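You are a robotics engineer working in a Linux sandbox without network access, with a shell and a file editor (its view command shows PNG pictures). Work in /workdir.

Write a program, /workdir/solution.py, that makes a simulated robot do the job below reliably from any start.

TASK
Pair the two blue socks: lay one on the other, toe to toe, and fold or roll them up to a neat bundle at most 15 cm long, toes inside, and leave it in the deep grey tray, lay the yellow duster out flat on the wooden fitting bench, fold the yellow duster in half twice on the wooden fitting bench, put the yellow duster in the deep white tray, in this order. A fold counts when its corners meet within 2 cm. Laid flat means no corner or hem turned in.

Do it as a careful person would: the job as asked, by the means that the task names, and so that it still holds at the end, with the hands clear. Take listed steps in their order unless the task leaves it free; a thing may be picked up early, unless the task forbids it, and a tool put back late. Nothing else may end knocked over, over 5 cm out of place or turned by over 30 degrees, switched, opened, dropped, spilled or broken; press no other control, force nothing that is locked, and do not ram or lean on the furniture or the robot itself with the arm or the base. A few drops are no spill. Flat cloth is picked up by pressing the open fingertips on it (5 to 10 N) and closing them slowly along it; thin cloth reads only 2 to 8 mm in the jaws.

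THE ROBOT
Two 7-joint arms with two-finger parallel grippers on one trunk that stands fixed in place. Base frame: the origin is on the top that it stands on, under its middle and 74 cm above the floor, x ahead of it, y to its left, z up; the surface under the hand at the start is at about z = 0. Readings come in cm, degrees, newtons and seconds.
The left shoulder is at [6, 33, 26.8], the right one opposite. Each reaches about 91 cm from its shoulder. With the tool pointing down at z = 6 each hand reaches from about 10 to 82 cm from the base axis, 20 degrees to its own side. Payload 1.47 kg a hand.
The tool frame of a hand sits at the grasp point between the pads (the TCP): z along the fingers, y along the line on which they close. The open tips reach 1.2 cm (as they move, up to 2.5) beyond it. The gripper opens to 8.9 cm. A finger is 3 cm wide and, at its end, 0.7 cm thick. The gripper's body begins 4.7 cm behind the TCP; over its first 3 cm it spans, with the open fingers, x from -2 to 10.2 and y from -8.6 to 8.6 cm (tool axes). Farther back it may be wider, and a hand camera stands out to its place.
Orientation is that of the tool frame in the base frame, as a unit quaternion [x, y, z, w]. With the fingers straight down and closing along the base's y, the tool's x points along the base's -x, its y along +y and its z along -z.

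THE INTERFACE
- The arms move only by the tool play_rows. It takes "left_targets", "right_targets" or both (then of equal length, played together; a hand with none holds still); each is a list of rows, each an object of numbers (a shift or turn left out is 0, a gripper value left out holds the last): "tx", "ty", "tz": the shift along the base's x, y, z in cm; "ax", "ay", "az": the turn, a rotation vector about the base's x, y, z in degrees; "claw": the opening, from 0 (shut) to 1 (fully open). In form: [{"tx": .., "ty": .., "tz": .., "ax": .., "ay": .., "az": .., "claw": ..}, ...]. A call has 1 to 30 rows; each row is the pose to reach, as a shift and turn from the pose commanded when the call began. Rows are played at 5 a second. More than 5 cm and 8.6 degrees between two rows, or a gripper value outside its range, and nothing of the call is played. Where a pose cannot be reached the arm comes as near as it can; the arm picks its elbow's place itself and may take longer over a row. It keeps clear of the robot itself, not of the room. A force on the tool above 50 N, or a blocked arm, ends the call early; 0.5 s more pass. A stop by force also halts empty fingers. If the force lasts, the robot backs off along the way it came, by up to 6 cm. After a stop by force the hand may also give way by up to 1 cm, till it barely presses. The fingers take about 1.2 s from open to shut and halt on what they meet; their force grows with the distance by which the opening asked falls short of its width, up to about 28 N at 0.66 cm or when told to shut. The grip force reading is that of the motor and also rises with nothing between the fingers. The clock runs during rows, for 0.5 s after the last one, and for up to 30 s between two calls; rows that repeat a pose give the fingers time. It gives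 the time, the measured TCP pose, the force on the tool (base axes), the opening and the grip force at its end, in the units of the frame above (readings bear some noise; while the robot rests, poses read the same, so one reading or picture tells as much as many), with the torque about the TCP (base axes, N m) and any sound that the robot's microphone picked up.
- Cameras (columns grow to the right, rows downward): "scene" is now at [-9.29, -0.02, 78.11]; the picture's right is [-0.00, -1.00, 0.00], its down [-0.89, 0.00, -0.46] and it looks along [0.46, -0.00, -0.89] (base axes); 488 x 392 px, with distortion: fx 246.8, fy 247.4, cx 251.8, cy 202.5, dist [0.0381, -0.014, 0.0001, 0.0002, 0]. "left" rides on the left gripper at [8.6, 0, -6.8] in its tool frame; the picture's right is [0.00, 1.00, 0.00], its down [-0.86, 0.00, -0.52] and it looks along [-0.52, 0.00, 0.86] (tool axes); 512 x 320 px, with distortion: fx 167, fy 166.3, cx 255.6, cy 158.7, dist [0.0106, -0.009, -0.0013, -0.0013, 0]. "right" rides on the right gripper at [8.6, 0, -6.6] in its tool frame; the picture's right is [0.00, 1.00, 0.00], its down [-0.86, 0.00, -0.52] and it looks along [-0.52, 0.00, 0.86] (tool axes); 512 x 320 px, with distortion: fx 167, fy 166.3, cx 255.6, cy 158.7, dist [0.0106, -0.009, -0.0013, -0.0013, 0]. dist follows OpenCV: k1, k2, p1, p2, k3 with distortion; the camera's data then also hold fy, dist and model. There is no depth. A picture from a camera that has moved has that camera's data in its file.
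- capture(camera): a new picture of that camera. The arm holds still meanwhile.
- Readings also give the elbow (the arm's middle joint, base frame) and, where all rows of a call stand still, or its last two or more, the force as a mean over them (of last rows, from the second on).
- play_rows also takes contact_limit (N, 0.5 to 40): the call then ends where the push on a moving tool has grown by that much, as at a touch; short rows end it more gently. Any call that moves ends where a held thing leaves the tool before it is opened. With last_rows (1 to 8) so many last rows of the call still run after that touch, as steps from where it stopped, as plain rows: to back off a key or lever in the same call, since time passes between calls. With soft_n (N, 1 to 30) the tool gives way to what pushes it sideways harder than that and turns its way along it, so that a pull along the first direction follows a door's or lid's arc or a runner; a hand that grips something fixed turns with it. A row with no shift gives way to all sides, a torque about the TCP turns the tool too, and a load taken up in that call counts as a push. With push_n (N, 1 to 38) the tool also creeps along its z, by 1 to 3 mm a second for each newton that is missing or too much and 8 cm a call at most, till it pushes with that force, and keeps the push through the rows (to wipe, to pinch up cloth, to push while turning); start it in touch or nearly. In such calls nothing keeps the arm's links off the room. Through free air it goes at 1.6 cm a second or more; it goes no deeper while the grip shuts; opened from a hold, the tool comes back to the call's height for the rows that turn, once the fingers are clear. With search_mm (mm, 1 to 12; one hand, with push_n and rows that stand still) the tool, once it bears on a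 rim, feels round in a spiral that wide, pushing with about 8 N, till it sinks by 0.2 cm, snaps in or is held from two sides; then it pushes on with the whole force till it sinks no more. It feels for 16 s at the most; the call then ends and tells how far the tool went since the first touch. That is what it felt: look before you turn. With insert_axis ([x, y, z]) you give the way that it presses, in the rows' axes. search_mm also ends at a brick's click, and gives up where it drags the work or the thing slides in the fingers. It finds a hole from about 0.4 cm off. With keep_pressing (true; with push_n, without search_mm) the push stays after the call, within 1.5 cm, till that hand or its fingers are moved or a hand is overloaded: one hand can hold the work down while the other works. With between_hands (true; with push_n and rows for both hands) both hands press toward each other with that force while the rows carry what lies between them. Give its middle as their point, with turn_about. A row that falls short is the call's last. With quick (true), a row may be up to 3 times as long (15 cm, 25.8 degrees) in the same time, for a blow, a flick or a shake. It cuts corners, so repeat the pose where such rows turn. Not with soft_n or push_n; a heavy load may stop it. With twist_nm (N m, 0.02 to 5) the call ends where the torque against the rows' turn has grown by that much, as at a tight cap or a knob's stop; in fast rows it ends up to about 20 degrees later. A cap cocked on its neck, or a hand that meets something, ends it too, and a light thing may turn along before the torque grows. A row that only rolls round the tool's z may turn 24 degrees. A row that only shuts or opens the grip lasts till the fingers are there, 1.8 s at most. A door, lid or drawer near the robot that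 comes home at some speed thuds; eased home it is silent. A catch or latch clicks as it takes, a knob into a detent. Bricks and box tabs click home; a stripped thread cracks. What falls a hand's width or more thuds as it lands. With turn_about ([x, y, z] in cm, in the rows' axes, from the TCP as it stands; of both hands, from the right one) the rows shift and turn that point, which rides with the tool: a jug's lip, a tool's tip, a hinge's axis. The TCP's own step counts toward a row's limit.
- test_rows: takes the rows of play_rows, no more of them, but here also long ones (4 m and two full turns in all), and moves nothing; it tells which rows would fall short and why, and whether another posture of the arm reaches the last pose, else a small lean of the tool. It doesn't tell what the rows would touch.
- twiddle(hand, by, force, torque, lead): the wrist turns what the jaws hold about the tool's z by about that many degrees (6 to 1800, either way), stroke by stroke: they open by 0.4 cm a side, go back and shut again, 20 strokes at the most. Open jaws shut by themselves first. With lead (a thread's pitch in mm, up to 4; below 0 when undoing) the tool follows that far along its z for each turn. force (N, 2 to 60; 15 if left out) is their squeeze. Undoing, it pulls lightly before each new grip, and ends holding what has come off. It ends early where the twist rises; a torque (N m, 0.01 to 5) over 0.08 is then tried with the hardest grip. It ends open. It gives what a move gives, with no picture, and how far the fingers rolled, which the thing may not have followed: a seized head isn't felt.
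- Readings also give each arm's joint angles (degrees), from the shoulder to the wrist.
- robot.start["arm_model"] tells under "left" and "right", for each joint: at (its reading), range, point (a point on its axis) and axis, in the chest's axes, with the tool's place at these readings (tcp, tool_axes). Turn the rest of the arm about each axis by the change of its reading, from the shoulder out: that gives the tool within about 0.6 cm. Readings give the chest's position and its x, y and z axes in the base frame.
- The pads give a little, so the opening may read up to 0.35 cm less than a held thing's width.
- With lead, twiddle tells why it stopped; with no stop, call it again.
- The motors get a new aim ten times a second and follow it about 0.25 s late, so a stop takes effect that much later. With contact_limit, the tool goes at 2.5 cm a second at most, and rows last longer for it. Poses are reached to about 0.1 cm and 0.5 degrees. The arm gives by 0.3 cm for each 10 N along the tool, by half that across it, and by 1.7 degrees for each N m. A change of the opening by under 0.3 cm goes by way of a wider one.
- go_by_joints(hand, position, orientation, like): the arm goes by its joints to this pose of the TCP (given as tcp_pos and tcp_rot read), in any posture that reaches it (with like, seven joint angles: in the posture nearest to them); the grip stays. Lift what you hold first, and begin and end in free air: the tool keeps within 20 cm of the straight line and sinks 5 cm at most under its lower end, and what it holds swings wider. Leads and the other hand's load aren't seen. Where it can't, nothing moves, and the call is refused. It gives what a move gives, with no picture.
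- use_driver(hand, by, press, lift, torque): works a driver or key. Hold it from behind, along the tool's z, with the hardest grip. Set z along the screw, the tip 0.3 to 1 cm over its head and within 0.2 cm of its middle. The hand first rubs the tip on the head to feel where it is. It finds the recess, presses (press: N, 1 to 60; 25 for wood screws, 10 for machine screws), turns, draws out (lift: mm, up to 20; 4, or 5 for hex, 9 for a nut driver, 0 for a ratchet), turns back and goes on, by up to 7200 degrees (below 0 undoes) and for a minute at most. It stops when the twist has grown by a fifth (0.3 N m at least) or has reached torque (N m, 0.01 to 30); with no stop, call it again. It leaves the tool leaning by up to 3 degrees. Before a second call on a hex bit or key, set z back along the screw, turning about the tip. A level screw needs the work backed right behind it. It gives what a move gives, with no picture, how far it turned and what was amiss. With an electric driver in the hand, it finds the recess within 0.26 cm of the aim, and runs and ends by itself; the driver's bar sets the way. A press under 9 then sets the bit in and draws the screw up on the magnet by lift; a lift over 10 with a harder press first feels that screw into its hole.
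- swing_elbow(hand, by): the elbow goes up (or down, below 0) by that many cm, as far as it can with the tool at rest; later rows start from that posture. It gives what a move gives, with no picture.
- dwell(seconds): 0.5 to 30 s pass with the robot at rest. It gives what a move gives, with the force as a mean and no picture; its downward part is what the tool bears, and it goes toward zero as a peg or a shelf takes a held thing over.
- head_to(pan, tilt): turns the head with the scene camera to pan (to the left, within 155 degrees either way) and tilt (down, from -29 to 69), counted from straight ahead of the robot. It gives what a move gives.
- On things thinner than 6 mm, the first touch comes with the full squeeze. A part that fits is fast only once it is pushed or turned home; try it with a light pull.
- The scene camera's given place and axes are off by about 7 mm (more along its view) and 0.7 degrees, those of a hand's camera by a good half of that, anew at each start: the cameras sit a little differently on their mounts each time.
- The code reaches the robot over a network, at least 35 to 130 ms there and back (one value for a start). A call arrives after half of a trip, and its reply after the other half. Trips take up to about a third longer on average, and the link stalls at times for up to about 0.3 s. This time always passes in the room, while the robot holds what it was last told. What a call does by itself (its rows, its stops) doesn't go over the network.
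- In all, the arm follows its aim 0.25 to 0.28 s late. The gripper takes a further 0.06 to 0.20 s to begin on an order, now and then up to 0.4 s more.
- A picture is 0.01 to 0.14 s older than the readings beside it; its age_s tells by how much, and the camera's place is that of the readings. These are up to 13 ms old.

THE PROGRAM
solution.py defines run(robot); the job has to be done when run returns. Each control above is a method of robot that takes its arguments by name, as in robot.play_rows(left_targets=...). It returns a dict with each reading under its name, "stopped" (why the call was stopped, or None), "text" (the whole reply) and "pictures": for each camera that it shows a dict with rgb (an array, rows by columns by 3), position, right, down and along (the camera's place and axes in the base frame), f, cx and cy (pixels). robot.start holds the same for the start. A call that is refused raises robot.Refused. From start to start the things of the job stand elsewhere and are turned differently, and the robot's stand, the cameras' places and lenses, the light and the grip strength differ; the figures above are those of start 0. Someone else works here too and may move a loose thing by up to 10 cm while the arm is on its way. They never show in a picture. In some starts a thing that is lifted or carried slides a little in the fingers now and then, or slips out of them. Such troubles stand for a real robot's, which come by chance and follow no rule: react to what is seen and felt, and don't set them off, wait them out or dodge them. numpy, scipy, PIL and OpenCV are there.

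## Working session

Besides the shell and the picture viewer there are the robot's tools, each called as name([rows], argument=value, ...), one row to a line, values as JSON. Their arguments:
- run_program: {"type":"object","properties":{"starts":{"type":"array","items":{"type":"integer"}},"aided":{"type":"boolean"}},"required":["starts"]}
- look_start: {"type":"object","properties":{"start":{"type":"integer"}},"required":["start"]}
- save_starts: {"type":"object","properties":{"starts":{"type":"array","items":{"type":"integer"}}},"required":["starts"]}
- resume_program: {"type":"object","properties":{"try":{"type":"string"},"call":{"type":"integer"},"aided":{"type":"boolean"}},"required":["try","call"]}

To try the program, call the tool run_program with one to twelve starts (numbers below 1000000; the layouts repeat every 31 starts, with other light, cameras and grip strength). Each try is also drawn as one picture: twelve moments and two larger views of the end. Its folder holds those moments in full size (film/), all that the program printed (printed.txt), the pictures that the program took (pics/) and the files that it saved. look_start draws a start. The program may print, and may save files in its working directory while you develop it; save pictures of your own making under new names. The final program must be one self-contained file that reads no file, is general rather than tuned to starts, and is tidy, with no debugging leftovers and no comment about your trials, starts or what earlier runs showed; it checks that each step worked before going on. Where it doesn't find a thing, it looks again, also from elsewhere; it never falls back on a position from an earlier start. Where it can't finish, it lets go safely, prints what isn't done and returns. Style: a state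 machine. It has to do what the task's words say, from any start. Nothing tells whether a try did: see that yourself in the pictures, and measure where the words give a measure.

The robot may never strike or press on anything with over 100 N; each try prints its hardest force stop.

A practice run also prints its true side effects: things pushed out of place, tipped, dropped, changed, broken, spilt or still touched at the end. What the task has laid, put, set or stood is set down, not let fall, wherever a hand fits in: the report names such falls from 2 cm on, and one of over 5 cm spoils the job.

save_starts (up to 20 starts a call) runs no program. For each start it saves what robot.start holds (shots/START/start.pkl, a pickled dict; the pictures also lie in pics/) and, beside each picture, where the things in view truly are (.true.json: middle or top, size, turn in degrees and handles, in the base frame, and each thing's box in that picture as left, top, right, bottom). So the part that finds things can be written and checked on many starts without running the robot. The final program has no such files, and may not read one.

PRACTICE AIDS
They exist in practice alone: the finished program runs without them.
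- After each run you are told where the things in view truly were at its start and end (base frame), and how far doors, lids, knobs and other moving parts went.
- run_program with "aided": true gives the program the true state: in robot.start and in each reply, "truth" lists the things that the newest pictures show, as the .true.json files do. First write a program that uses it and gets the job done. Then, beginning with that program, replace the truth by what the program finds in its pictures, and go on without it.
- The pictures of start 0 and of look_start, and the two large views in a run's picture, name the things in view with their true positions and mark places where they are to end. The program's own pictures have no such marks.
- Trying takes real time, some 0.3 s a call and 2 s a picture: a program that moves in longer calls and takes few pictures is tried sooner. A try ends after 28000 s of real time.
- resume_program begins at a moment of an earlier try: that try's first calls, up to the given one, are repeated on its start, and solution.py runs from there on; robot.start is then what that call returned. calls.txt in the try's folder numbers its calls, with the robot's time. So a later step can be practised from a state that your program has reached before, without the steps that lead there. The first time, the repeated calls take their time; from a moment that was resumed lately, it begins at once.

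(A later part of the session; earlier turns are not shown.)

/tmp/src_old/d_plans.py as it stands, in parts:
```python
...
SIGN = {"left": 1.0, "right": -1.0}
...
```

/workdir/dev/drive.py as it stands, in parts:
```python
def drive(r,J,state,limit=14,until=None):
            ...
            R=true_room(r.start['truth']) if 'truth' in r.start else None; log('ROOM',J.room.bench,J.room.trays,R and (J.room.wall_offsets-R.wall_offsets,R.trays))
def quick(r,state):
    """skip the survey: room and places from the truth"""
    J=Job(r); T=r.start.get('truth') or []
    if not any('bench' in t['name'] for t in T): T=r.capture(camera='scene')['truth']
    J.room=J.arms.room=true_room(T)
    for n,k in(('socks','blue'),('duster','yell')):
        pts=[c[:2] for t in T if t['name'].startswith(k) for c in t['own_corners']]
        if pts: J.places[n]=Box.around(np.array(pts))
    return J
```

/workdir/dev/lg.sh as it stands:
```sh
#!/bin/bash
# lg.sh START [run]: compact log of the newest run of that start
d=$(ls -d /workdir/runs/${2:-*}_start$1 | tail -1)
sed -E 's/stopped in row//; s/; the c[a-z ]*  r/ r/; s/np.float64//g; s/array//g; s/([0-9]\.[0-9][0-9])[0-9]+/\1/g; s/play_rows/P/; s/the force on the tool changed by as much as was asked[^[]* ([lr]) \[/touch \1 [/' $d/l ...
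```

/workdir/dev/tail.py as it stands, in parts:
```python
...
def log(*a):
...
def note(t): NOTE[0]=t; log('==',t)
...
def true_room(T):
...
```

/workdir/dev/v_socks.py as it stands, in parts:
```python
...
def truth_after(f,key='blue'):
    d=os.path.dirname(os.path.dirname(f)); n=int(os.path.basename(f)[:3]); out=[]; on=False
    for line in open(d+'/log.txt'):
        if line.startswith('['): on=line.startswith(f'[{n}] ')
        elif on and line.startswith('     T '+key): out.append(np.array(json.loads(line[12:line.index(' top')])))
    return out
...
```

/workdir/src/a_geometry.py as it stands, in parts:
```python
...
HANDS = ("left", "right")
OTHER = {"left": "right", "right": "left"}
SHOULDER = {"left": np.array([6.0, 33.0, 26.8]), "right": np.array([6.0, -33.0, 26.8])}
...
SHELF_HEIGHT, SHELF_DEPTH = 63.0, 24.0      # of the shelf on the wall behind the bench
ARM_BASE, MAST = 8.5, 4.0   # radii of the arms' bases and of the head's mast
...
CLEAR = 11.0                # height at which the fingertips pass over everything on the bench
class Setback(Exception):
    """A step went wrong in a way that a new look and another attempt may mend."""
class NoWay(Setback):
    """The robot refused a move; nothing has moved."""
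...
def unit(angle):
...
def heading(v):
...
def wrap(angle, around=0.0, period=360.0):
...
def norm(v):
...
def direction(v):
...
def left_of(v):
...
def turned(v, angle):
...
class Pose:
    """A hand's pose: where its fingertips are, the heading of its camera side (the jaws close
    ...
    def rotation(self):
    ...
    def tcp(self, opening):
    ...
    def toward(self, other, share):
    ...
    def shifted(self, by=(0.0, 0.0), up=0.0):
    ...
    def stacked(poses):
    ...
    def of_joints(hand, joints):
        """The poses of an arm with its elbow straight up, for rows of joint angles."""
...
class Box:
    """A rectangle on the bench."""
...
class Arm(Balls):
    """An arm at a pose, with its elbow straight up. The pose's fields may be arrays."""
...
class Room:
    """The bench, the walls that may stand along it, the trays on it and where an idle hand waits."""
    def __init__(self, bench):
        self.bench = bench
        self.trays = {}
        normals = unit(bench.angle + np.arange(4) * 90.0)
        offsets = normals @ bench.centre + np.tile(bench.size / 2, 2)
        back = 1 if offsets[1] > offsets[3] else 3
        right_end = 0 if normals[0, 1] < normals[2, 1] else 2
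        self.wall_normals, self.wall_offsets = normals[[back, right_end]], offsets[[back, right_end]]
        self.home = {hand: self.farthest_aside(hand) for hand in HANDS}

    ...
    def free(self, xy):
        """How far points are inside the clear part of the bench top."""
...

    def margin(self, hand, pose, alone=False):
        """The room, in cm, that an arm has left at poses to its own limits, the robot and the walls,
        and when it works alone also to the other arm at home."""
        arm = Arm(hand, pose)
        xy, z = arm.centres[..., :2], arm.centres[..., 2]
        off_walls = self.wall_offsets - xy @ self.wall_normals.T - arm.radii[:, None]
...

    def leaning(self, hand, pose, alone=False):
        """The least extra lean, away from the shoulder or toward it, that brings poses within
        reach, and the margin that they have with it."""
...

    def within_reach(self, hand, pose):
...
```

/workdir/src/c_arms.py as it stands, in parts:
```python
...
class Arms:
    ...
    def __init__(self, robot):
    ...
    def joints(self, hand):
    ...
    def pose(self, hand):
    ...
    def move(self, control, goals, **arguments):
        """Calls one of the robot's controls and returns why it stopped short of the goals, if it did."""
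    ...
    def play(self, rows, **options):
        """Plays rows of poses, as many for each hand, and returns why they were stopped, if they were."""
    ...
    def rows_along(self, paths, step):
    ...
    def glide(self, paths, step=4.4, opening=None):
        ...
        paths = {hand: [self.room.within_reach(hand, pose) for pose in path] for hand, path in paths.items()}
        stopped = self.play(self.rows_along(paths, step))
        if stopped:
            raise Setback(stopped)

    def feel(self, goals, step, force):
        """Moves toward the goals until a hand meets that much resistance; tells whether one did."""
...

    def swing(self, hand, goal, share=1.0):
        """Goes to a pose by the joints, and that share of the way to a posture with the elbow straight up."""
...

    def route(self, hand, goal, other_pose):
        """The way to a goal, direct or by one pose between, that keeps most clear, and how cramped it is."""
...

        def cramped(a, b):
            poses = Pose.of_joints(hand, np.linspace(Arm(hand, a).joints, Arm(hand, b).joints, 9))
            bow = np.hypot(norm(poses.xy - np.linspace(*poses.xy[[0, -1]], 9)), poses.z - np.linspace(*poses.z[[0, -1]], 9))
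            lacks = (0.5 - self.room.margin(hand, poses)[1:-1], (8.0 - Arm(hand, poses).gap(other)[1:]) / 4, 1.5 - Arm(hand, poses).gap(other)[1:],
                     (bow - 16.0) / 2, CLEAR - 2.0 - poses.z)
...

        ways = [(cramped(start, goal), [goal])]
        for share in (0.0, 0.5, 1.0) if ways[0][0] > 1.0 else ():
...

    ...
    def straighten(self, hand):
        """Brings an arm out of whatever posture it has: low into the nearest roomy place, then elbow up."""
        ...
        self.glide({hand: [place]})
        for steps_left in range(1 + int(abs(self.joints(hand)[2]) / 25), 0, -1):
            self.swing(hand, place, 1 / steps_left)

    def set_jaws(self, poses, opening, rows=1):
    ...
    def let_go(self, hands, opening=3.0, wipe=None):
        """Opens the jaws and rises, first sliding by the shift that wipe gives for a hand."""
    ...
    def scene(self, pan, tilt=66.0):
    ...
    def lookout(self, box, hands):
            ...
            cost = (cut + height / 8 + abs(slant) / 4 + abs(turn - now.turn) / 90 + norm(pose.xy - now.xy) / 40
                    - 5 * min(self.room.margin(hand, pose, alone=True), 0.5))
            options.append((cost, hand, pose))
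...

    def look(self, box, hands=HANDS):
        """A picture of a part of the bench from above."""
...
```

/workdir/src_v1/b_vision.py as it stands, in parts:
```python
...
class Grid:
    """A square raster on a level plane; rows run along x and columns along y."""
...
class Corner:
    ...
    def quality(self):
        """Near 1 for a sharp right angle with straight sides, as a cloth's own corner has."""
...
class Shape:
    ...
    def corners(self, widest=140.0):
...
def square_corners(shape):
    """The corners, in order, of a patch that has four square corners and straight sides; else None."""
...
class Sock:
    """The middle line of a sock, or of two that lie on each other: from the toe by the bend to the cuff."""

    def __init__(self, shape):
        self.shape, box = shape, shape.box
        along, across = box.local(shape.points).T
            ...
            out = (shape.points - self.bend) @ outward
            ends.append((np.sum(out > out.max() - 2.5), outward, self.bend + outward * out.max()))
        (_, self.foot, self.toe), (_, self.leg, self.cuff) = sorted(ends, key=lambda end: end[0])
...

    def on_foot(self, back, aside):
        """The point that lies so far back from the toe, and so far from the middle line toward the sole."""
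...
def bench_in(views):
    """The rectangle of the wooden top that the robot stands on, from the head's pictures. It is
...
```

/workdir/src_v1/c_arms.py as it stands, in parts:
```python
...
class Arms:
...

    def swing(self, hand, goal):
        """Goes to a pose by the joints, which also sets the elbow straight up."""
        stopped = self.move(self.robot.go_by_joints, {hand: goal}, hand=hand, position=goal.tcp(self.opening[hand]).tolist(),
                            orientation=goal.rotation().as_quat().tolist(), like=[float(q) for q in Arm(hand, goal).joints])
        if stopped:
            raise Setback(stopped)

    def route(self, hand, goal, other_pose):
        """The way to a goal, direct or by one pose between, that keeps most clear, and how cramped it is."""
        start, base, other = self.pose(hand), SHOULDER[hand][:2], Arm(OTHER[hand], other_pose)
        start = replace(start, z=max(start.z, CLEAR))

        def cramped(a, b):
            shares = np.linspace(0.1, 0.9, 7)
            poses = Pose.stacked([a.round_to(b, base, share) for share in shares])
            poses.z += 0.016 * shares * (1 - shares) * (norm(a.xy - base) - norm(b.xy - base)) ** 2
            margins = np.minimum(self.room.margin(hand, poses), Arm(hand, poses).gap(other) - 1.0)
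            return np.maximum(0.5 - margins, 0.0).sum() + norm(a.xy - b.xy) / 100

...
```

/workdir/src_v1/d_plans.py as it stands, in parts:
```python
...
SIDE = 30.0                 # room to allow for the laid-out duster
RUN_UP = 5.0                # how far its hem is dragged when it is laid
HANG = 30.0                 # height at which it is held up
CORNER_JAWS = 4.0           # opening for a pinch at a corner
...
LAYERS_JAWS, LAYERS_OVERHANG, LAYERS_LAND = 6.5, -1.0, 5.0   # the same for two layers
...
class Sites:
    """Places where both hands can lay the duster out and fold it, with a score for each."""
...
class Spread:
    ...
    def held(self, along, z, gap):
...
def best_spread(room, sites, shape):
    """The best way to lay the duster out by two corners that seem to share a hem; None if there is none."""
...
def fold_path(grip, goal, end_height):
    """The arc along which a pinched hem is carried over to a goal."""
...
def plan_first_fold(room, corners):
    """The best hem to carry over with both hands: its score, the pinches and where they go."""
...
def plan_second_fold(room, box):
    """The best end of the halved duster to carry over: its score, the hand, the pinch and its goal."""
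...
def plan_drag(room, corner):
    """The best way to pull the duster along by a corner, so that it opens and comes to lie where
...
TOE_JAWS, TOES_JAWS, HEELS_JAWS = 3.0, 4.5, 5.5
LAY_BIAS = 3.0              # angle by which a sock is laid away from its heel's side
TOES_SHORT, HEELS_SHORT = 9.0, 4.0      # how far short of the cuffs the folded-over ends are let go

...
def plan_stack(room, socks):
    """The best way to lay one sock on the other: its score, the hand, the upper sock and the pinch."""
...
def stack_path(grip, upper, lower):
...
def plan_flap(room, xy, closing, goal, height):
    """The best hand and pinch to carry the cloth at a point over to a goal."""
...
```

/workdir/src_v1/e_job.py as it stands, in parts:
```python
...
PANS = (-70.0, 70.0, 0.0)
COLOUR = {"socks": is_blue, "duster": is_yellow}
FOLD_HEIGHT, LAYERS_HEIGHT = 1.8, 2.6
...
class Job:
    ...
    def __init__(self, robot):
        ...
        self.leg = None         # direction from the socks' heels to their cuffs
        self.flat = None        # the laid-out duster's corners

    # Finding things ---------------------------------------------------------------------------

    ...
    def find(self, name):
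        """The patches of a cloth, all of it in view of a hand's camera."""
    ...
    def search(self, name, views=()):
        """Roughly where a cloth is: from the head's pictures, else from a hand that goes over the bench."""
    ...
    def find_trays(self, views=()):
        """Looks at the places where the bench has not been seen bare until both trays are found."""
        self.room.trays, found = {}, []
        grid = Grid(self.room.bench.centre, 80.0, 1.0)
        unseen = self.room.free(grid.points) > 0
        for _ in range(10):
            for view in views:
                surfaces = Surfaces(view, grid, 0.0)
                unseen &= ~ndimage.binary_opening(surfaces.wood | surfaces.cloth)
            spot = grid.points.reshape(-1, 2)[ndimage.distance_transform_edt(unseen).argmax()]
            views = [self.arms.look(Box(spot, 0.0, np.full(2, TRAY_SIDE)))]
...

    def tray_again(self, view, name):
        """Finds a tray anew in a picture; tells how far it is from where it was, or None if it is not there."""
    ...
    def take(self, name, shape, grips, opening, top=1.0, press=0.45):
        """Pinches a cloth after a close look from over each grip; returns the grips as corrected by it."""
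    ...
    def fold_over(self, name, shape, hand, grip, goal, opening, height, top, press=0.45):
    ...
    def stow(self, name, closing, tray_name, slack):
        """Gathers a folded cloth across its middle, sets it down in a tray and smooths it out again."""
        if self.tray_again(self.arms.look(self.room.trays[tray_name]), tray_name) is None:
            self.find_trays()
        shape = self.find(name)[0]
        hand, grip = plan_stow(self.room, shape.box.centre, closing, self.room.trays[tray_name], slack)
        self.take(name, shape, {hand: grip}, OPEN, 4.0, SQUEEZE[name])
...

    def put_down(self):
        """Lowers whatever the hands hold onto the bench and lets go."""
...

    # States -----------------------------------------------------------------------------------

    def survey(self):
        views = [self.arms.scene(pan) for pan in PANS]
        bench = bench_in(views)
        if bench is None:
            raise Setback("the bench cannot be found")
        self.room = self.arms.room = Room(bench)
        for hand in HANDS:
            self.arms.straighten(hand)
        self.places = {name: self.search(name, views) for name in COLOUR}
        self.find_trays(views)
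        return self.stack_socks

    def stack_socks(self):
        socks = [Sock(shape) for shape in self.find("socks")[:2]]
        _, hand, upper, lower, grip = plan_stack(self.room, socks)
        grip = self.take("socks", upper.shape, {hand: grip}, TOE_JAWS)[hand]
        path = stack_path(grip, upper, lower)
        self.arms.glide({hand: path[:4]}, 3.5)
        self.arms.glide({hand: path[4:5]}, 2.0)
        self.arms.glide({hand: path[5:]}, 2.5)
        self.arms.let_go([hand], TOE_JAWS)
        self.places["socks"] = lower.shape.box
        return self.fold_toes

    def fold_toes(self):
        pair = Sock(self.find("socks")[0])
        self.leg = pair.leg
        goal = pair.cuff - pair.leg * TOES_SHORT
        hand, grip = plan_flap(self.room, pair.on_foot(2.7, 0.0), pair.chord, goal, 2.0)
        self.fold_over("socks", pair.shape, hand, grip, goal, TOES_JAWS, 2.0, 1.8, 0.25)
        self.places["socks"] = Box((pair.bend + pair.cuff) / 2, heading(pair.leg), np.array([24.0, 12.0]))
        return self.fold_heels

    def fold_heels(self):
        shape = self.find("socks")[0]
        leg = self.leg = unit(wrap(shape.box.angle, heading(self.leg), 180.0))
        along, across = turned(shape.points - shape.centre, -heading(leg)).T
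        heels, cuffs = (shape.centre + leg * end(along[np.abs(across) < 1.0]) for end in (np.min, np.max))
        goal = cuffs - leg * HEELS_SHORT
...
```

```bash
cd /workdir; python - <<'EOF'
p='src/c_arms.py'; s=open(p).read()
old=s[s.index('            lacks = (0.5 - self.room.margin'):s.index('        ways = [(cramped(start, goal)')]
s=s.replace(old,'''            gaps = Arm(hand, poses).gap(other)[1:]
            lacks = (0.5 - self.room.margin(hand, poses)[1:-1], 2.5 - gaps, (8.0 - gaps) / 30, (bow - 16.0) / 2, CLEAR - 2.0 - poses.z)
            return sum(np.maximum(lack, 0.0).sum() for lack in lacks) + norm(a.xy - b.xy) / 100

''')
open(p,'w').write(s)

p='src/d_plans.py'; s=open(p).read()
s=s.replace('TOES_SHORT, HEELS_SHORT = 9.0, 4.0 ','TOES_SHORT, HEELS_SHORT = 11.0, 4.0')
open(p,'w').write(s)

p='src/e_job.py'; s=open(p).read()
a=s.index('    # States ---')
s=s[:a]+'''    # States -----------------------------------------------------------------------------------

    def survey(self):
        views = [self.arms.scene(pan) for pan in PANS]
        bench = bench_in(views)
        if bench is None:
            raise Setback("the bench cannot be found")
        self.room = self.arms.room = Room(bench)
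        for hand in HANDS:
            self.arms.straighten(hand)
        self.places = {name: self.search(name, views) for name in COLOUR}
        self.find_trays(views)
        return self.inspect_socks

    def inspect_socks(self):
        self.shapes = self.find("socks")
        return [self.stack_socks, self.fold_toes, self.fold_heels, self.stow_socks, self.inspect_duster][self.stage["socks"]]

    def stack_socks(self):
        _, hand, upper, lower, grip = plan_stack(self.room, [Sock(shape) for shape in self.shapes[:2]])
        grip = self.take("socks", upper.shape, {hand: grip}, TOE_JAWS)[hand]
        path = stack_path(grip, upper, lower)
        self.arms.glide({hand: path[:4]}, 3.5)
        self.arms.glide({hand: path[4:5]}, 2.0)
        self.arms.glide({hand: path[5:]}, 2.5)
        self.arms.let_go([hand], TOE_JAWS)
        self.places["socks"], self.leg = lower.shape.box, lower.leg
        self.stage["socks"] = 1
        return self.inspect_socks

    def fold_toes(self):
        pair = Sock(self.shapes[0], self.leg)
        self.leg = pair.leg
        goal = pair.cuff - pair.leg * TOES_SHORT
        hand, grip = plan_flap(self.room, pair.on_foot(2.7, 0.0), pair.chord, goal, 2.0)
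        self.fold_over("socks", pair.shape, hand, grip, goal, TOES_JAWS, 2.0, 1.8, 0.25)
        self.places["socks"] = Box((pair.bend + pair.cuff) / 2, heading(pair.leg), np.array([24.0, 12.0]))
        self.stage["socks"] = 2
        return self.inspect_socks

    def fold_heels(self):
        shape = self.shapes[0]
        leg = self.leg = unit(wrap(shape.box.angle, heading(self.leg), 180.0))
        along, across = turned(shape.points - shape.centre, -heading(leg)).T
        heels, cuffs = (shape.centre + leg * end(along[np.abs(across) < 1.0]) for end in (np.min, np.max))
        goal = cuffs - leg * HEELS_SHORT
        hand, grip = plan_flap(self.room, heels + leg * 2.8, leg, goal, 3.2)
        self.fold_over("socks", shape, hand, grip, goal, HEELS_JAWS, 3.2, 3.0, 0.25)
        self.stage["socks"] = 3
        return self.inspect_socks

    def stow_socks(self):
        self.stow("socks", left_of(self.leg), "grey", 2.0)
        self.stage["socks"] = 4
        return self.inspect_socks

    def inspect_duster(self):
        self.shapes = self.find("duster")
        shape = self.shapes[0]
        if self.stage["duster"] == 0:
            self.flat = square_corners(shape)
            if self.flat and shape.area > 780 and shape.box.size[1] > 0.9 * shape.box.size[0]:
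                return self.fold_in_half
            self.sites = self.sites or Sites(self.room)
            self.plan = best_spread(self.room, self.sites, shape)
            return self.spread_duster if self.plan else self.drag_duster
        return [None, self.fold_in_quarter, self.stow_duster, None][self.stage["duster"]]

    def drag_duster(self):
        shape = self.shapes[0]
        plans = [(plan_drag(self.room, corner), corner) for corner in shape.corners() if corner.quality() > 0.02]
        (_, hand, grip, end), _ = max(plans, key=lambda plan: plan[0][0] + 8 * plan[1].quality())
        grip = self.take("duster", shape, {hand: grip}, CORNER_JAWS, 1.5)[hand]
        length, way = norm(end.xy - grip.xy), direction(end.xy - grip.xy)
        self.places["duster"] = Box(end.xy - 14.0 * way, heading(way), np.array([34.0, 26.0]))
        pull = [replace(end, xy=grip.xy + way * along, z=6.0) for along in (10.0, length - 5.0)]
        self.arms.glide({hand: [grip.shifted(up=3.0), *pull, end]}, 3.5)
        self.arms.let_go([hand], CORNER_JAWS + 0.5)
        return self.inspect_duster

    def spread_duster(self):
        def glide(stages, step):
            self.arms.glide({hand: [stage[hand] for stage in stages] for hand in HANDS}, step)

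        plan = self.plan
        grips = self.take("duster", self.shapes[0], plan.grips, CORNER_JAWS)
        hem = grips["left"].xy - grips["right"].xy
        gap, start, end = norm(hem) - 1.0, -SIDE / 2 - RUN_UP, SIDE / 2 - 1.5
        hang = plan.held(start, HANG, gap)

        def between(share, z):
            middle = sum(grips[hand].toward(hang[hand], share).xy for hand in HANDS) / 2
            across = unit(heading(hem) + share * wrap(heading(plan.across) - heading(hem)))
            return {hand: Pose(middle + across * SIGN[hand] * gap / 2, z, grips[hand].toward(hang[hand], share).turn) for hand in HANDS}

        self.places["duster"] = Box(plan.centre, heading(plan.ahead), np.full(2, SIDE))
        glide([between(0.0, 3.0), between(0.4, HANG - 5.0), between(0.7, HANG), hang], 3.5)
        self.arms.feel({hand: self.room.within_reach(hand, pose) for hand, pose in plan.held(start, HANG, SIDE + 4.0).items()}, 0.2, 2.5)
        gap = norm(self.arms.pose("left").xy - self.arms.pose("right").xy) - 0.4
        glide([plan.held(start, HANG, gap)], 2.5)
        glide([plan.held(along, z, gap) for along, z in ((start + 3.0, HANG - 4.5), (end - 17.0, 17.0), (end - 3.0, 3.5), (end, 0.9))], 2.5)
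        self.arms.let_go(HANDS, CORNER_JAWS + 0.5)
        return self.inspect_duster

    def fold_in_half(self):
        shape = self.shapes[0]
        _, grips, goals = plan_first_fold(self.room, self.flat)
        grips = self.take("duster", shape, grips, CORNER_JAWS)
        hem = direction(grips["left"].xy - grips["right"].xy)
        paths = {hand: fold_path(grips[hand], goals[hand], FOLD_HEIGHT) for hand in HANDS}
        self.arms.glide({hand: [pose.shifted(-0.3 * SIGN[hand] * hem) for pose in path[:-1]] + path[-1:] for hand, path in paths.items()}, 2.5)
        self.arms.let_go(HANDS, CORNER_JAWS + 0.5)
        over = direction(goals["left"] - grips["left"].xy)
        self.places["duster"] = Box(shape.centre + 7.0 * over, heading(hem), np.array([SIDE, SIDE / 2]))
        self.stage["duster"] = 1
        return self.inspect_duster

    def fold_in_quarter(self):
        shape = self.shapes[0]
        _, hand, grip, goal = plan_second_fold(self.room, shape.box)
        self.fold_over("duster", shape, hand, grip, goal, LAYERS_JAWS, LAYERS_HEIGHT, 1.5, 0.5)
        self.over = direction(goal - grip.xy)
        self.places["duster"] = Box(shape.centre + 7.0 * self.over, shape.box.angle, np.full(2, SIDE / 2))
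        self.stage["duster"] = 2
        return self.inspect_duster

    def stow_duster(self):
        self.stow("duster", self.over, "white", 1.0)
        self.stage["duster"] = 3
        return self.inspect_duster
'''
s=s.replace('''        self.flat = None        # the laid-out duster's corners
''','''        self.flat = None        # the laid-out duster's corners
        self.stage = {"socks": 0, "duster": 0}
''')
s=s.replace('''        if self.tray_again(self.arms.look(self.room.trays[tray_name]), tray_name) is None:
            self.find_trays()
        shape = self.find(name)[0]
''','''        shape = self.shapes[0]
''')
open(p,'w').write(s)

p='src/b_vision.py'; s=open(p).read()
s=s.replace('''    def __init__(self, shape):
        self.shape, box = shape, shape.box''','''    def __init__(self, shape, toward_cuff=None):
        self.shape, box = shape, shape.box''')
s=s.replace('''            ends.append((np.sum(out > out.max() - 2.5), outward, self.bend + outward * out.max()))''','''            blunt = np.sum(out > out.max() - 2.5) if toward_cuff is None else outward @ toward_cuff
            ends.append((blunt, outward, self.bend + outward * out.max()))''')
open(p,'w').write(s)

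p='dev/drive.py'; s=open(p).read()
s=s[s.index('def quick'):]
s='''def drive(r,J,state,limit=26,until=None):
    fails=0
    for _ in range(limit):
        if state is None or state.__name__==until or fails>3: return state
        name=state.__name__; note(name if not name.startswith('inspect') else f'{name}{J.stage[name[8:]]}')
        try: state=state()
        except Setback as e:
            log('SETBACK',e); fails+=1; J.put_down(); state=J.survey if name=='survey' else J.inspect_duster if J.stage['socks']==4 and name!='inspect_socks' else J.inspect_socks
        if name.startswith('inspect'): log('SEEN',[(round(s.area),s.box.size.round(1).tolist(),s.box.centre.round(0).tolist()) for s in getattr(J,'shapes',[])])
        if name=='survey' and J.room:
            R=true_room(r.start['truth']) if 'truth' in r.start else None; log('ROOM',R and (J.room.wall_offsets-R.wall_offsets,[(k,round(norm(t.centre-R.trays[k].centre),1)) for k,t in J.room.trays.items() if k in R.trays]))
'''+s
open(p,'w').write(s)
EOF
cat > dev/rep.py <<'EOF'
import sys,glob,json,re,numpy as np,os
# rep.py RUN [starts]: one block per start with the true measures at each inspection
run=sys.argv[1]; only=os.environ.get('ONLY','')
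dirs=sorted(glob.glob(f'/workdir/runs/{run}_start*'),key=lambda d:int(d.split('start')[1]))
N=lambda v:np.linalg.norm(v,axis=-1)
for d in dirs:
    s=int(d.split('start')[1])
    if sys.argv[2:] and str(s) not in sys.argv[2:]: continue
    out=[]; blue=[]; yell=None; state=''; t=0
    for line in open(d+'/log.txt'):
        if line.startswith('=='): state=line[3:].strip()
        elif line.startswith('['):
            m=re.search(r' t([\d.]+)',line); t=m[1] if m else t
            if 'capture' in line: blue=[]
        elif line.startswith('     T'):
            c=np.array(json.loads(line[12:line.index(' top')])); top,op=float(line.split()[-3]),float(line.split()[-1])
            if 'T blue' in line: blue.append((c,top))
            else: yell=(c,top,op)
        elif line.startswith('SEEN'):
            seen=eval(line[5:]); sz='+'.join(f'{a}:{b[0]}x{b[1]}' for a,b,c in seen)
            if 'socks' in state and len(blue)==2 and state[-1]!='0' and only!='d':
                a,b=blue[0][0][:,:2],blue[1][0][:,:2]; cuff=(a[2]+a[3]+b[2]+b[3])/4
                x=f'S{state[-1]} {sz} toe{N(a[0]-b[0]):.1f} heel{N(a[1]-b[1]):.1f} cuff{N(a[2:].mean(0)-b[2:].mean(0)):.1f}'
                if state[-1]>'1': x+=f' in{N(a[0]-cuff):.1f},{N(b[0]-cuff):.1f}'
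                out.append(x)
            elif 'duster' in state and yell and only!='s':
                c=yell[0][:,:2]; D=N(c[:,None]-c); k=state[-1]
                if k=='0': out.append(f'D0 {yell[2]}'+(f' {sz}' if yell[2]>.9 else ''))
                elif k=='1': out.append(f'D1 {sz} m'+','.join(f'{x:.1f}' for x in np.sort(D[np.triu_indices(4,1)])[:2]))
                else: out.append(f'D{k} {sz} m{D.max():.1f} top{yell[1]}')
        elif line.startswith('SETBACK'): out.append(f'!{state}: {line[8:70].strip()}')
        elif line.startswith('ROOM') and os.environ.get('ROOM'): out.append(line.strip().replace('np.float64',''))
        elif re.match(r'\w*Error',line): out.append(line.strip()[:90])
    print(s,f'(L{s%31},{t}s)',' | '.join(out))
EOF
dev/build.sh dev/tail.py dev/drive.py dev/e13.py
```

```text
1449 solution.py
```

run_program(starts=[0,5,13,2,24,7,14,21], aided=true)

```text
start 0: the simulator could not run this start; take another

start 5: the simulator could not run this start; take another

start 13: the simulator could not run this start; take another

start 2: the simulator could not run this start; take another

start 24: the program ran to its end; ended at 101 s after 67 calls; force stops 4, the hardest at 90 N; side effects: none; picture: runs/022_start24/film.png
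truly, at the start (base frame, cm): deep grey tray top [41.9, 58.9, 0.4], turned -132.0 degrees; blue sock middle [69.7, 41.5, 0.3], its own corners (two of the hem, then the upper outer ends) [[60.0, 57.3, 0.6], [63.3, 35.9, 0.2], [84.6, 28.7, 0.3], [86.5, 36.0, 0.6]], the middle of its top edge [68.6, 44.2, 0.2], 100% lying open; blue sock middle [61.5, 33.2, 0.3], its own corners (two of the hem, then the upper outer ends) [[51.8, 49.0, 0.6], [55.1, 27.7, 0.2], [76.3, 20.5, 0.3], [78.2, 27.8, 0.6]], the middle of its top edge [60.3, 35.9, 0.2], 100% lying open; yellow duster middle [62.7, 11.5, 1.9], its own corners [[73.6, 9.4, 1.5], [65.5, 2.4, 0.3], [50.8, 14.9, 0.5], [72.7, 15.6, 1.5]], 30% lying open; wooden fitting bench top [24.0, 3.5, 0.0], turned -135.0 degrees; deep white tray top [25.4, 22.0, 0.4], turned -20.0 degrees; deep grey tray middle [41.9, 58.9, 2.3], turned -132.0 degrees; deep white tray middle [25.4, 22.0, 2.3], turned -20.0 degrees
truly, at the end (base frame, cm): deep grey tray top [41.9, 58.9, 0.4], turned -132.0 degrees; blue sock middle [69.7, 41.5, 0.3], its own corners (two of the hem, then the upper outer ends) [[60.0, 57.3, 0.6], [63.3, 35.9, 0.2], [84.6, 28.7, 0.3], [86.5, 36.0, 0.6]], the middle of its top edge [68.6, 44.2, 0.2], 100% lying open; blue sock middle [61.5, 33.2, 0.3], its own corners (two of the hem, then the upper outer ends) [[51.8, 49.0, 0.6], [55.1, 27.7, 0.2], [76.3, 20.5, 0.3], [78.2, 27.8, 0.6]], the middle of its top edge [60.3, 35.9, 0.2], 100% lying open; yellow duster middle [62.7, 11.5, 1.9], its own corners [[73.6, 9.4, 1.5], [65.5, 2.4, 0.3], [50.8, 14.9, 0.5], [72.7, 15.6, 1.5]], 30% lying open; wooden fitting bench top [24.0, 3.5, 0.0], turned -135.0 degrees; deep white tray top [25.4, 22.0, 0.4], turned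 -20.0 degrees; deep grey tray middle [41.9, 58.9, 2.3], turned -132.0 degrees; deep white tray middle [25.4, 22.0, 2.3], turned -20.0 degrees

start 7: the simulator could not run this start; take another

start 14: the simulator could not run this start; take another

start 21: the simulator could not run this start; take another
```

```bash
cd /workdir; ls -d runs/022*; for d in runs/022*; do echo $d $(ls $d | tr '\n' ' '); tail -2 $d/log.txt | cut -c1-150; done; W=230 dev/lg.sh 24 | grep -v "   T\|capture\|head_to" | head -40; free -g; df -h /workdir | tail -1; nproc
```

```text
runs/022_start0
runs/022_start13
runs/022_start14
runs/022_start2
runs/022_start21
runs/022_start24
runs/022_start5
runs/022_start7
runs/022_start0 log.txt pics printed.txt solution.py views
[50] play_rows 9 r10 t83.4 stopped in row 9 (left hand): the force on the tool changed by as much as was asked; the c  l [38.91,43.87,3.02] F[-0.3,0.4
[51] play_rows 5 r13 t85.5   l [38.95,43.8,3.25] F[1.7,-1.6,6.6] w0.7 g11.6 E[12,35,56] J[-16,1,-2,154,0,24,-89]
runs/022_start13 log.txt pics printed.txt solution.py views
[56] play_rows 11 r27 t85.4   l [44.28,73.28,5.58] F[-0.5,-0.3,2.2] w0.95 g21.6 E[19,46,50] J[-46,29,-1,108,1,43,66]
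[57] play_rows 1 r8 t86.8   l [44.17,73.17,5.45] F[0.5,-0.7,0.1] w4.04 g0.1 E[19,46,50] J[-46,29,-1,108,1,43,66]
runs/022_start14 log.txt pics printed.txt solution.py views
[51] play_rows 9 r18 t78.1 stopped in row 9 (left hand): the force on the tool changed by as much as was asked; the c  l [38.61,63.17,3.03] F[-0.7,-0.
[52] play_rows 5 r15 t80.0   l [38.72,63.2,3.36] F[-0.2,-0.4,6.9] w1.0 g23.7 E[16,42,54] J[-40,16,-3,134,2,30,73]
runs/022_start2 log.txt pics printed.txt solution.py views
[53] play_rows 11 r28 t90.2   l [46.59,75.38,5.58] F[0.0,-1.2,0.9] w1.0 g25.5 E[21,48,48] J[-44,34,-2,99,2,47,72]
[54] play_rows 1 r10 t91.7   l [46.58,75.37,5.51] F[-0.4,-0.4,0.1] w4.0 g0.1 E[21,48,48] J[-44,34,-2,99,2,47,72]
runs/022_start21 log.txt pics printed.txt solution.py views
[53] play_rows 11 r26 t84.5   l [65.55,20.17,5.63] F[0.0,-0.9,2.2] w0.96 g18.4 E[28,28,47] J[12,38,0,92,0,50,84]
[54] play_rows 1 r9 t85.9   l [65.49,20.2,5.45] F[0.4,-0.5,0.5] w3.98 g0.0 E[28,28,47] J[12,38,0,92,0,49,84]
runs/022_start24 calls.txt film film.png log.txt pics printed.txt solution.py views
ROOM (array([-0.33,  0.78]), [])
end Tue Dec 22 13:06:25 2026
runs/022_start5 log.txt pics printed.txt solution.py views
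[67] play_rows 3 r1 t102.2   l [61.08,34.6,5.43] F[0.1,-0.5,0.0] w5.48 g0.0 E[24,33,50] J[-1,28,0,109,0,43,70]
[68] play_rows 9 r11 t104.5 stopped in row 9 (left hand): the force on the tool changed by as much as was asked; the c  l [61.23,34.67,3.11] F[-0.1,-0
runs/022_start7 log.txt pics printed.txt solution.py views
SEEN [(128, [12.1, 11.9], [52.0, 51.0])]
== stow_socks
start 24 Tue Dec 22 13:03:33 2026
== survey
[7] P 3 r1 t7.9   l [44.19,40.64,15.31] F[0.4,-0.2,-0.7] w8.87 g0.1 E[7,30,57] J[-43,-11,31,140,8,50,144]
[8] go_by_joints  r1 t9.0   l [44.25,40.55,15.21] F[0.4,0.4,-0.5] w8.87 g0.1 E[7,32,56] J[-27,-10,16,140,4,49,147]
     like [-27, -11, 16, 140, 4, 50, 147]
[9] go_by_joints  r1 t10.1   l [44.24,40.54,15.19] F[0.3,-0.7,0.2] w8.87 g0.0 E[7,33,57] J[-14,-9,2,140,1,49,150]
     like [-11, -10, 0, 139, 0, 51, 150]
[10] P 5 r1 t11.8   r [46.22,4.31,15.19] F[-0.2,0.6,-0.3] w8.85 g0.0 E[28,-33,47] J[-14,44,73,102,-46,70,-108]
[11] go_by_joints  r1 t13.1   r [46.1,4.22,15.18] F[0.2,-0.3,-1.3] w8.85 g0.1 E[23,-29,51] J[-2,29,52,104,-26,60,-120]
     like [5, 36, 49, 103, -30, 66, -118]
[12] go_by_joints  r1 t14.3   r [46.1,4.32,15.19] F[0.3,-0.4,-0.1] w8.85 g0.0 E[20,-26,52] J[19,21,27,105,-12,57,-129]
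     like [20, 23, 26, 104, -13, 59, -128]
[13] go_by_joints  r1 t15.6   r [46.13,4.3,15.21] F[0.6,-0.2,0.5] w8.85 g0.0 E[17,-24,53] J[41,19,2,105,-1,56,-136]
     like [43, 18, 0, 104, 0, 58, -137]
[14] go_by_joints  r2 t19.9   l [49.34,58.93,27.55] F[1.2,0.6,-0.2] w8.87 g0.1 E[16,37,54] J[-21,11,-6,95,-10,81,126]
     like [-25, 11, 0, 92, 0, 84, 125]
[15] go_by_joints  r2 t22.1   r [38.41,-15.14,12.19] F[-0.4,-0.2,1.0] w8.85 g0.1 E[6,-33,56] J[35,-10,-6,147,-1,43,-68]
     like [29, -11, 0, 146, 0, 46, -68]
[16] go_by_joints  r1 t24.1   r [34.01,-25.5,12.22] F[-0.3,0.1,-0.1] w8.85 g0.1 E[-2,-35,55] J[13,-27,3,161,2,46,-1]
     like [15, -29, 0, 160, 0, 48, 0]
[18] go_by_joints  r3 t28.2   l [20.46,58.1,12.16] F[-0.3,0.0,0.4] w8.87 g0.0 E[1,26,55] J[-59,-27,-2,161,-1,45,1]
     like [-60, -29, 0, 160, 0, 48, 0]
[19] go_by_joints  r2 t29.7 stopped (right hand): the force on the tool passed its limit at 50 N (the readings are fro  r [33.85,-32.51,14.83] F[0.1,0.1,0.7] w8.61 g1.6 E[-6,-32,54] J[-2,-33,3,160,3,53,-21]
     like [-85, -55, 0, 148, 0, 95, -127]
SETBACK stopped (right hand): the force on the tool passed its limit at 50 N (the readings are from after the stop); the commanded pose is now the measured one
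ROOM (([-0.29,  0.59]), [])
== survey
[26] P 1 r1 t37.4   l [20.37,58.02,15.24] F[-0.5,-0.3,-0.6] w8.87 g0.0 E[0,24,55] J[-58,-31,-2,159,-1,52,1]
[27] go_by_joints  r1 t38.2   l [20.47,58.13,15.21] F[0.8,0.4,-0.2] w8.87 g0.1 E[0,24,54] J[-58,-31,-2,158,-1,52,1]
     like [-60, -32, 0, 157, 0, 55, 0]
[28] P 1 r1 t39.5   r [30.82,-29.55,14.99] F[0.7,0.5,-0.4] w8.9 g0.1 E[-9,-33,52] J[2,-41,6,164,5,57,-17]
[29] go_by_joints  r1 t40.4   r [30.82,-29.53,15.18] F[0.2,-0.1,0.7] w8.9 g0.1 E[-9,-36,52] J[9,-41,-1,165,-1,57,-11]
     like [8, -42, 0, 163, 0, 59, -12]
[30] go_by_joints  r4 t45.3   l [38.79,55.31,27.52] F[0.3,-0.6,-0.2] w8.87 g0.0 E[0,29,56] J[-35,-24,4,136,-6,57,31]
     like [-30, -25, 0, 135, 0, 59, 31]
[31] go_by_joints  r1 t46.3   r [34.02,-25.44,12.2] F[-0.1,-0.2,0.3] w8.9 g0.1 E[-2,-34,56] J[11,-27,4,161,3,46,-2]
     like [15, -29, 0, 160, 0, 48, 0]
[33] go_by_joints  r2 t49.3   l [20.6,58.12,12.25] F[0.4,-0.5,-0.2] w8.87 g0.0 E[1,26,55] J[-59,-26,-1,161,-1,46,1]
     like [-60, -29, 0, 160, 0, 48, 0]
[34] go_by_joints  r2 t51.3   r [34.01,-25.48,12.19] F[0.9,-0.3,-0.4] w8.9 g0.0 E[-2,-36,55] J[16,-27,-2,161,-1,46,-62]
               total        used        free      shared  buff/cache   available
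Mem:               3           0           3           0           0           3
Swap:              0           0           0
/dev/vda        252G  2.1G   80G   3% /
2
```

```bash
cd /workdir; ls -l --time-style=full-iso runs/022*/log.txt runs/022*/printed.txt | awk '{print $5,$7,$9}'; cat runs/022_start0/printed.txt | head -5; ROOM=1 python dev/rep.py 022; for s in 5 13; do W=200 dev/lg.sh $s | grep -v "   T\|capture\|head_to\|like" | sed -n 3,14p; done
```

```text
9462 13:08:17.767059144 runs/022_start0/log.txt
0 13:03:14.046281555 runs/022_start0/printed.txt
10329 13:08:13.855217466 runs/022_start13/log.txt
0 13:03:14.146281559 runs/022_start13/printed.txt
9591 13:08:04.006293785 runs/022_start14/log.txt
0 13:03:32.135319444 runs/022_start14/printed.txt
9836 13:08:14.744442822 runs/022_start2/log.txt
0 13:03:13.502281532 runs/022_start2/printed.txt
9582 13:08:14.270294218 runs/022_start21/log.txt
0 13:03:13.308788768 runs/022_start21/printed.txt
12785 13:06:25.662740941 runs/022_start24/log.txt
0 13:03:33.493346336 runs/022_start24/printed.txt
12442 13:08:11.664837899 runs/022_start5/log.txt
0 13:03:15.138673647 runs/022_start5/printed.txt
10150 13:08:17.078039961 runs/022_start7/log.txt
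0 13:03:13.758281543 runs/022_start7/printed.txt
0 (L0,85.5s) ROOM (array([-0.91,  0.14]), [('grey', (0.3)), ('white', (0.1))]) | S1 329:37.1x15.1 toe2.1 heel1.5 cuff0.8 | S2 200:22.8x11.4 toe4.8 heel1.7 cuff0.9 in5.3,7.2
2 (L2,91.7s) ROOM (array([-1.19, -0.06]), [('grey', (0.2)), ('white', (0.3))]) | S1 349:36.8x15.8 toe0.9 heel1.7 cuff2.6 | S2 211:22.9x11.5 toe5.6 heel1.1 cuff2.5 in5.7,9.5
5 (L5,104.5s) !survey: stopped (right hand): the arm was blocked; the commanded pose | ROOM (array([-0.4 ,  0.92]), []) | ROOM (array([-0.44,  1.01]), [('grey', (0.6)), ('white', (0.3))]) | S1 332:36.8x15.6 toe0.7 heel1.2 cuff1.5 | S2 203:23.3x11.0 toe4.5 heel0.9 cuff1.5 in5.6,7.4
7 (L7,89.8s) ROOM (array([-1.38, -1.04]), [('grey', (0.1)), ('white', (0.3))]) | S1 355:37.0x15.8 toe0.9 heel1.9 cuff2.4 | S2 219:23.2x11.9 toe2.7 heel1.7 cuff2.5 in5.9,7.0 | S3 128:12.1x11.9 toe2.7 heel1.6 cuff2.4 in5.7,4.6
13 (L13,86.8s) ROOM (array([-1.16, -0.29]), [('grey', (0.2)), ('white', (0.6))]) | S1 269:33.7x14.0 toe1.6 heel1.1 cuff1.1 | S2 167:21.9x11.2 toe3.5 heel1.0 cuff1.1 in9.0,10.4
14 (L14,80.0s) ROOM (array([-1.25,  0.25]), [('white', (0.5))]) | S1 353:37.4x15.8 toe0.5 heel1.9 cuff2.4 | S2 215:23.2x11.5 toe3.4 heel1.8 cuff2.4 in5.6,6.5
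21 (L21,85.9s) ROOM (array([-0.34,  0.32]), [('grey', (0.4)), ('white', (0.2))]) | S1 358:37.2x15.9 toe0.8 heel1.8 cuff2.2 | S2 223:23.7x11.8 toe2.7 heel1.6 cuff2.1 in5.7,6.6
24 (L24,100.7s) !survey: stopped (right hand): the force on the tool passed its limit a | ROOM (array([-0.29,  0.59]), []) | !survey: stopped (right hand): the force on the tool passed its limit a | ROOM (array([-0.36,  0.7 ]), []) | !survey: stopped (right hand): the force on the tool passed its limit a | ROOM (array([-0.34,  0.67]), []) | !survey: stopped (right hand): the force on the tool passed its limit a | ROOM (array([-0.33,  0.78]), [])
[7] P 4 r2 t8.2   l [43.91,50.17,15.25] F[0.6,1.0,0.7] w8.88 g0.1 E[9,34,56] J[-36,-4,12,135,1,49,149]
[8] go_by_joints  r1 t9.3   l [43.89,49.98,15.18] F[0.5,0.6,-0.4] w8.88 g0.1 E[9,34,56] J[-27,-4,2,135,0,49,150]
[9] P 5 r2 t10.9   r [28.88,6.65,15.15] F[-0.8,-0.1,0.4] w8.88 g0.1 E[27,-35,47] J[160,-46,-88,122,-50,69,-84]
[10] go_by_joints  r1 t11.7   r [29.0,7.09,15.16] F[0.3,-0.3,-0.3] w8.88 g0.1 E[27,-35,48] J[161,-45,-89,122,-49,68,-84]
[11] go_by_joints  r2 t13.3 stopped (right hand): the arm was blocked r [28.26,6.66,22.0] F[-0.4,-0.1,1.0] w8.88 g0.1 E[15,-34,55] J[137,-18,-72,124,-19,59,-106]
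SETBACK stopped (right hand): the arm was blocked; the commanded pose is now the measured one
ROOM (([-0.4 ,  0.92]), [])
== survey
[18] P 1 r1 t21.2   l [43.89,49.98,15.18] F[0.3,-0.6,-0.6] w8.88 g0.0 E[9,34,56] J[-27,-4,3,135,0,49,150]
[19] go_by_joints  r1 t22.0   l [43.89,49.98,15.18] F[-1.1,-0.4,0.0] w8.88 g0.0 E[9,34,56] J[-27,-4,3,135,0,49,150]
[20] P 2 r1 t23.0   r [28.46,6.68,15.33] F[-0.4,0.6,0.2] w8.88 g0.1 E[15,-30,55] J[164,-14,-101,126,-17,53,-108]
[21] go_by_joints  r2 t24.9   r [28.29,6.72,15.14] F[-0.1,-0.4,-0.1] w8.88 g0.1 E[8,-26,56] J[112,4,-52,127,4,50,-124]
[7] P 4 r1 t8.4   l [38.49,48.18,15.03] F[0.2,0.5,0.1] w8.89 g0.0 E[4,31,56] J[-32,-15,7,146,2,49,148]
[8] go_by_joints  r1 t9.3   l [38.69,48.18,15.2] F[-0.1,0.6,-0.4] w8.89 g0.1 E[4,32,57] J[-26,-15,1,146,0,49,150]
[9] P 8 r2 t11.4   r [54.9,-9.01,15.18] F[-0.3,0.8,0.6] w8.89 g0.1 E[14,-16,50] J[-102,-34,118,104,34,63,128]
[10] go_by_joints  r1 t12.2   r [54.97,-8.99,15.21] F[0.2,0.3,-0.1] w8.89 g0.2 E[14,-15,49] J[-100,-36,115,104,36,64,126]
[11] go_by_joints  r1 t13.1   r [54.96,-8.96,15.21] F[1.1,0.7,0.5] w8.89 g0.0 E[14,-14,49] J[-99,-38,113,104,38,65,125]
[12] go_by_joints  r1 t13.8   r [54.96,-8.97,15.21] F[-0.3,0.1,0.5] w8.89 g0.1 E[13,-13,48] J[-97,-40,110,103,41,67,123]
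[13] go_by_joints  r2 t16.4   r [54.92,-9.0,15.19] F[0.1,1.0,-0.2] w8.89 g0.1 E[21,-31,52] J[-3,21,33,106,-14,56,159]
[14] go_by_joints  r1 t17.9   r [54.94,-9.01,15.23] F[0.0,-0.6,1.1] w8.89 g0.1 E[19,-26,53] J[28,19,-2,106,1,56,150]
[15] go_by_joints  r3 t21.4   l [19.11,53.51,27.57] F[0.4,-0.4,0.2] w8.89 g0.0 E[-3,21,52] J[-54,-40,4,142,-7,86,135]
[16] go_by_joints  r3 t25.1   r [46.71,-9.55,12.23] F[-0.2,0.2,0.2] w8.89 g0.0 E[14,-29,55] J[25,8,5,126,-1,46,1]
[18] go_by_joints  r2 t28.2   l [12.2,80.92,27.52] F[0.1,0.3,0.0] w8.89 g0.1 E[7,40,56] J[-69,3,-8,106,-13,75,108]
ROOM (([-1.16, -0.29]), [('grey', (0.2)), ('white', (0.6))])
```

```bash
cd /workdir; python - <<'EOF'
p='src/a_geometry.py'; s=open(p).read()
s=s.replace('''        self.wall_normals, self.wall_offsets = normals[[back, right_end]], offsets[[back, right_end]]
''','''        self.wall_normals = normals[[back, right_end]]
        self.wall_offsets = np.maximum(offsets[[back, right_end]], self.wall_normals @ SHOULDER["right"][:2] + Arm.RADII[0] + 0.7)
''')
a=s.index('    def margin(self'); b=s.index('    def leaning(self')
s=s[:a]+'''    def off_walls(self, arm):
        """How far an arm is from the walls and the shelf. The narrow room under the shelf counts threefold."""
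        gaps = self.wall_offsets - arm.centres[..., :2] @ self.wall_normals.T - arm.radii[:, None]
        under_shelf = np.maximum(SHELF_HEIGHT - arm.centres[..., 2] - arm.TOPS, gaps[..., 0] - SHELF_DEPTH)
        return np.minimum(gaps.min(axis=-1), 3 * under_shelf).min(axis=-1)

    def margin(self, hand, pose, alone=False):
        """The room, in cm, that an arm has left at poses to its own limits, the robot and the walls,
        and when it works alone also to the other arm at home."""
        arm = Arm(hand, pose)
        xy = arm.centres[..., :2]
        off_bases = [(norm(xy - base[:2]) - ARM_BASE - arm.radii)[..., Arm.HAND].min(axis=-1) for base in SHOULDER.values()]
        margin = np.min([arm.limits, self.off_walls(arm), (norm(xy) - MAST - arm.radii).min(axis=-1), *off_bases], axis=0)
        return np.minimum(margin, arm.gap(Arm(OTHER[hand], self.home[OTHER[hand]]))) if alone else margin

'''+s[b:]
open(p,'w').write(s)

p='src/c_arms.py'; s=open(p).read()
a=s.index('    def swing(self'); b=s.index('    def route(self')
s=s[:a]+'''    def swing(self, hand, goal):
        """Goes to a pose by the joints, which also sets the elbow straight up."""
        self.check_walls(hand, self.swept(hand, self.pose(hand), goal))
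        stopped = self.move(self.robot.go_by_joints, {hand: goal}, hand=hand, position=goal.tcp(self.opening[hand]).tolist(),
                            orientation=goal.rotation().as_quat().tolist(), like=[float(q) for q in Arm(hand, goal).joints])
        if stopped:
            raise Setback(stopped)

    @staticmethod
    def swept(hand, start, goal):
        """The poses that a move by the joints passes."""
        return Pose.of_joints(hand, np.linspace(Arm(hand, start).joints, Arm(hand, goal).joints, 9))

    def check_walls(self, hand, poses):
        if self.room.off_walls(Arm(hand, poses)).min() < min(self.room.off_walls(Arm(hand, self.pose(hand))), 0.0) - 1.5:
            raise NoWay(f"the {hand} arm would touch a wall")

'''+s[b:]
s=s.replace('''            poses = Pose.of_joints(hand, np.linspace(Arm(hand, a).joints, Arm(hand, b).joints, 9))
''','''            poses = self.swept(hand, a, b)
''')
s=s.replace('''        stopped = self.play(self.rows_along(paths, step))
        if stopped:''','''        for hand, path in paths.items():
            self.check_walls(hand, Pose.stacked(path))
        stopped = self.play(self.rows_along(paths, step))
        if stopped:''')
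s=s.replace('''        for steps_left in range(1 + int(abs(self.joints(hand)[2]) / 25), 0, -1):
            self.swing(hand, place, 1 / steps_left)
''','''        if Arm(hand, place).centres[2, 2] > self.reading[hand + "_elbow"][2] + 1.0:
            self.move(self.robot.swing_elbow, {}, hand=hand, by=20.0)
        self.swing(hand, place)
''')
s=s.replace('''                    - 5 * min(self.room.margin(hand, pose, alone=True), 0.5))''','''                    - 100 * min(self.room.margin(hand, pose, alone=True), 0.5))''')
open(p,'w').write(s)

p='src/e_job.py'; s=open(p).read()
s=s.replace('''        grid = Grid(self.room.bench.centre, 80.0, 1.0)
        unseen = self.room.free(grid.points) > 0
''','''        grid = Grid(self.room.bench.centre, 80.0, 1.0)
        unseen = self.room.free(grid.points) > 0
        reachable = np.max([self.room.margin(hand, Pose(grid.points, 1.0, heading(grid.points - SHOULDER[hand][:2]),
                                                        direction(grid.points - SHOULDER[hand][:2]) * lean))
                            for hand in HANDS for lean in (-25.0, 0.0, 25.0)], axis=0) > 0
''')
s=s.replace('''[ndimage.distance_transform_edt(unseen).argmax()]''','''[(ndimage.distance_transform_edt(unseen) * np.where(reachable, 1.0, 0.3)).argmax()]''')
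open(p,'w').write(s)
EOF
H=22 python dev/v_socks.py 4 '*socks*' 13 2
```

```text
(no output)
```

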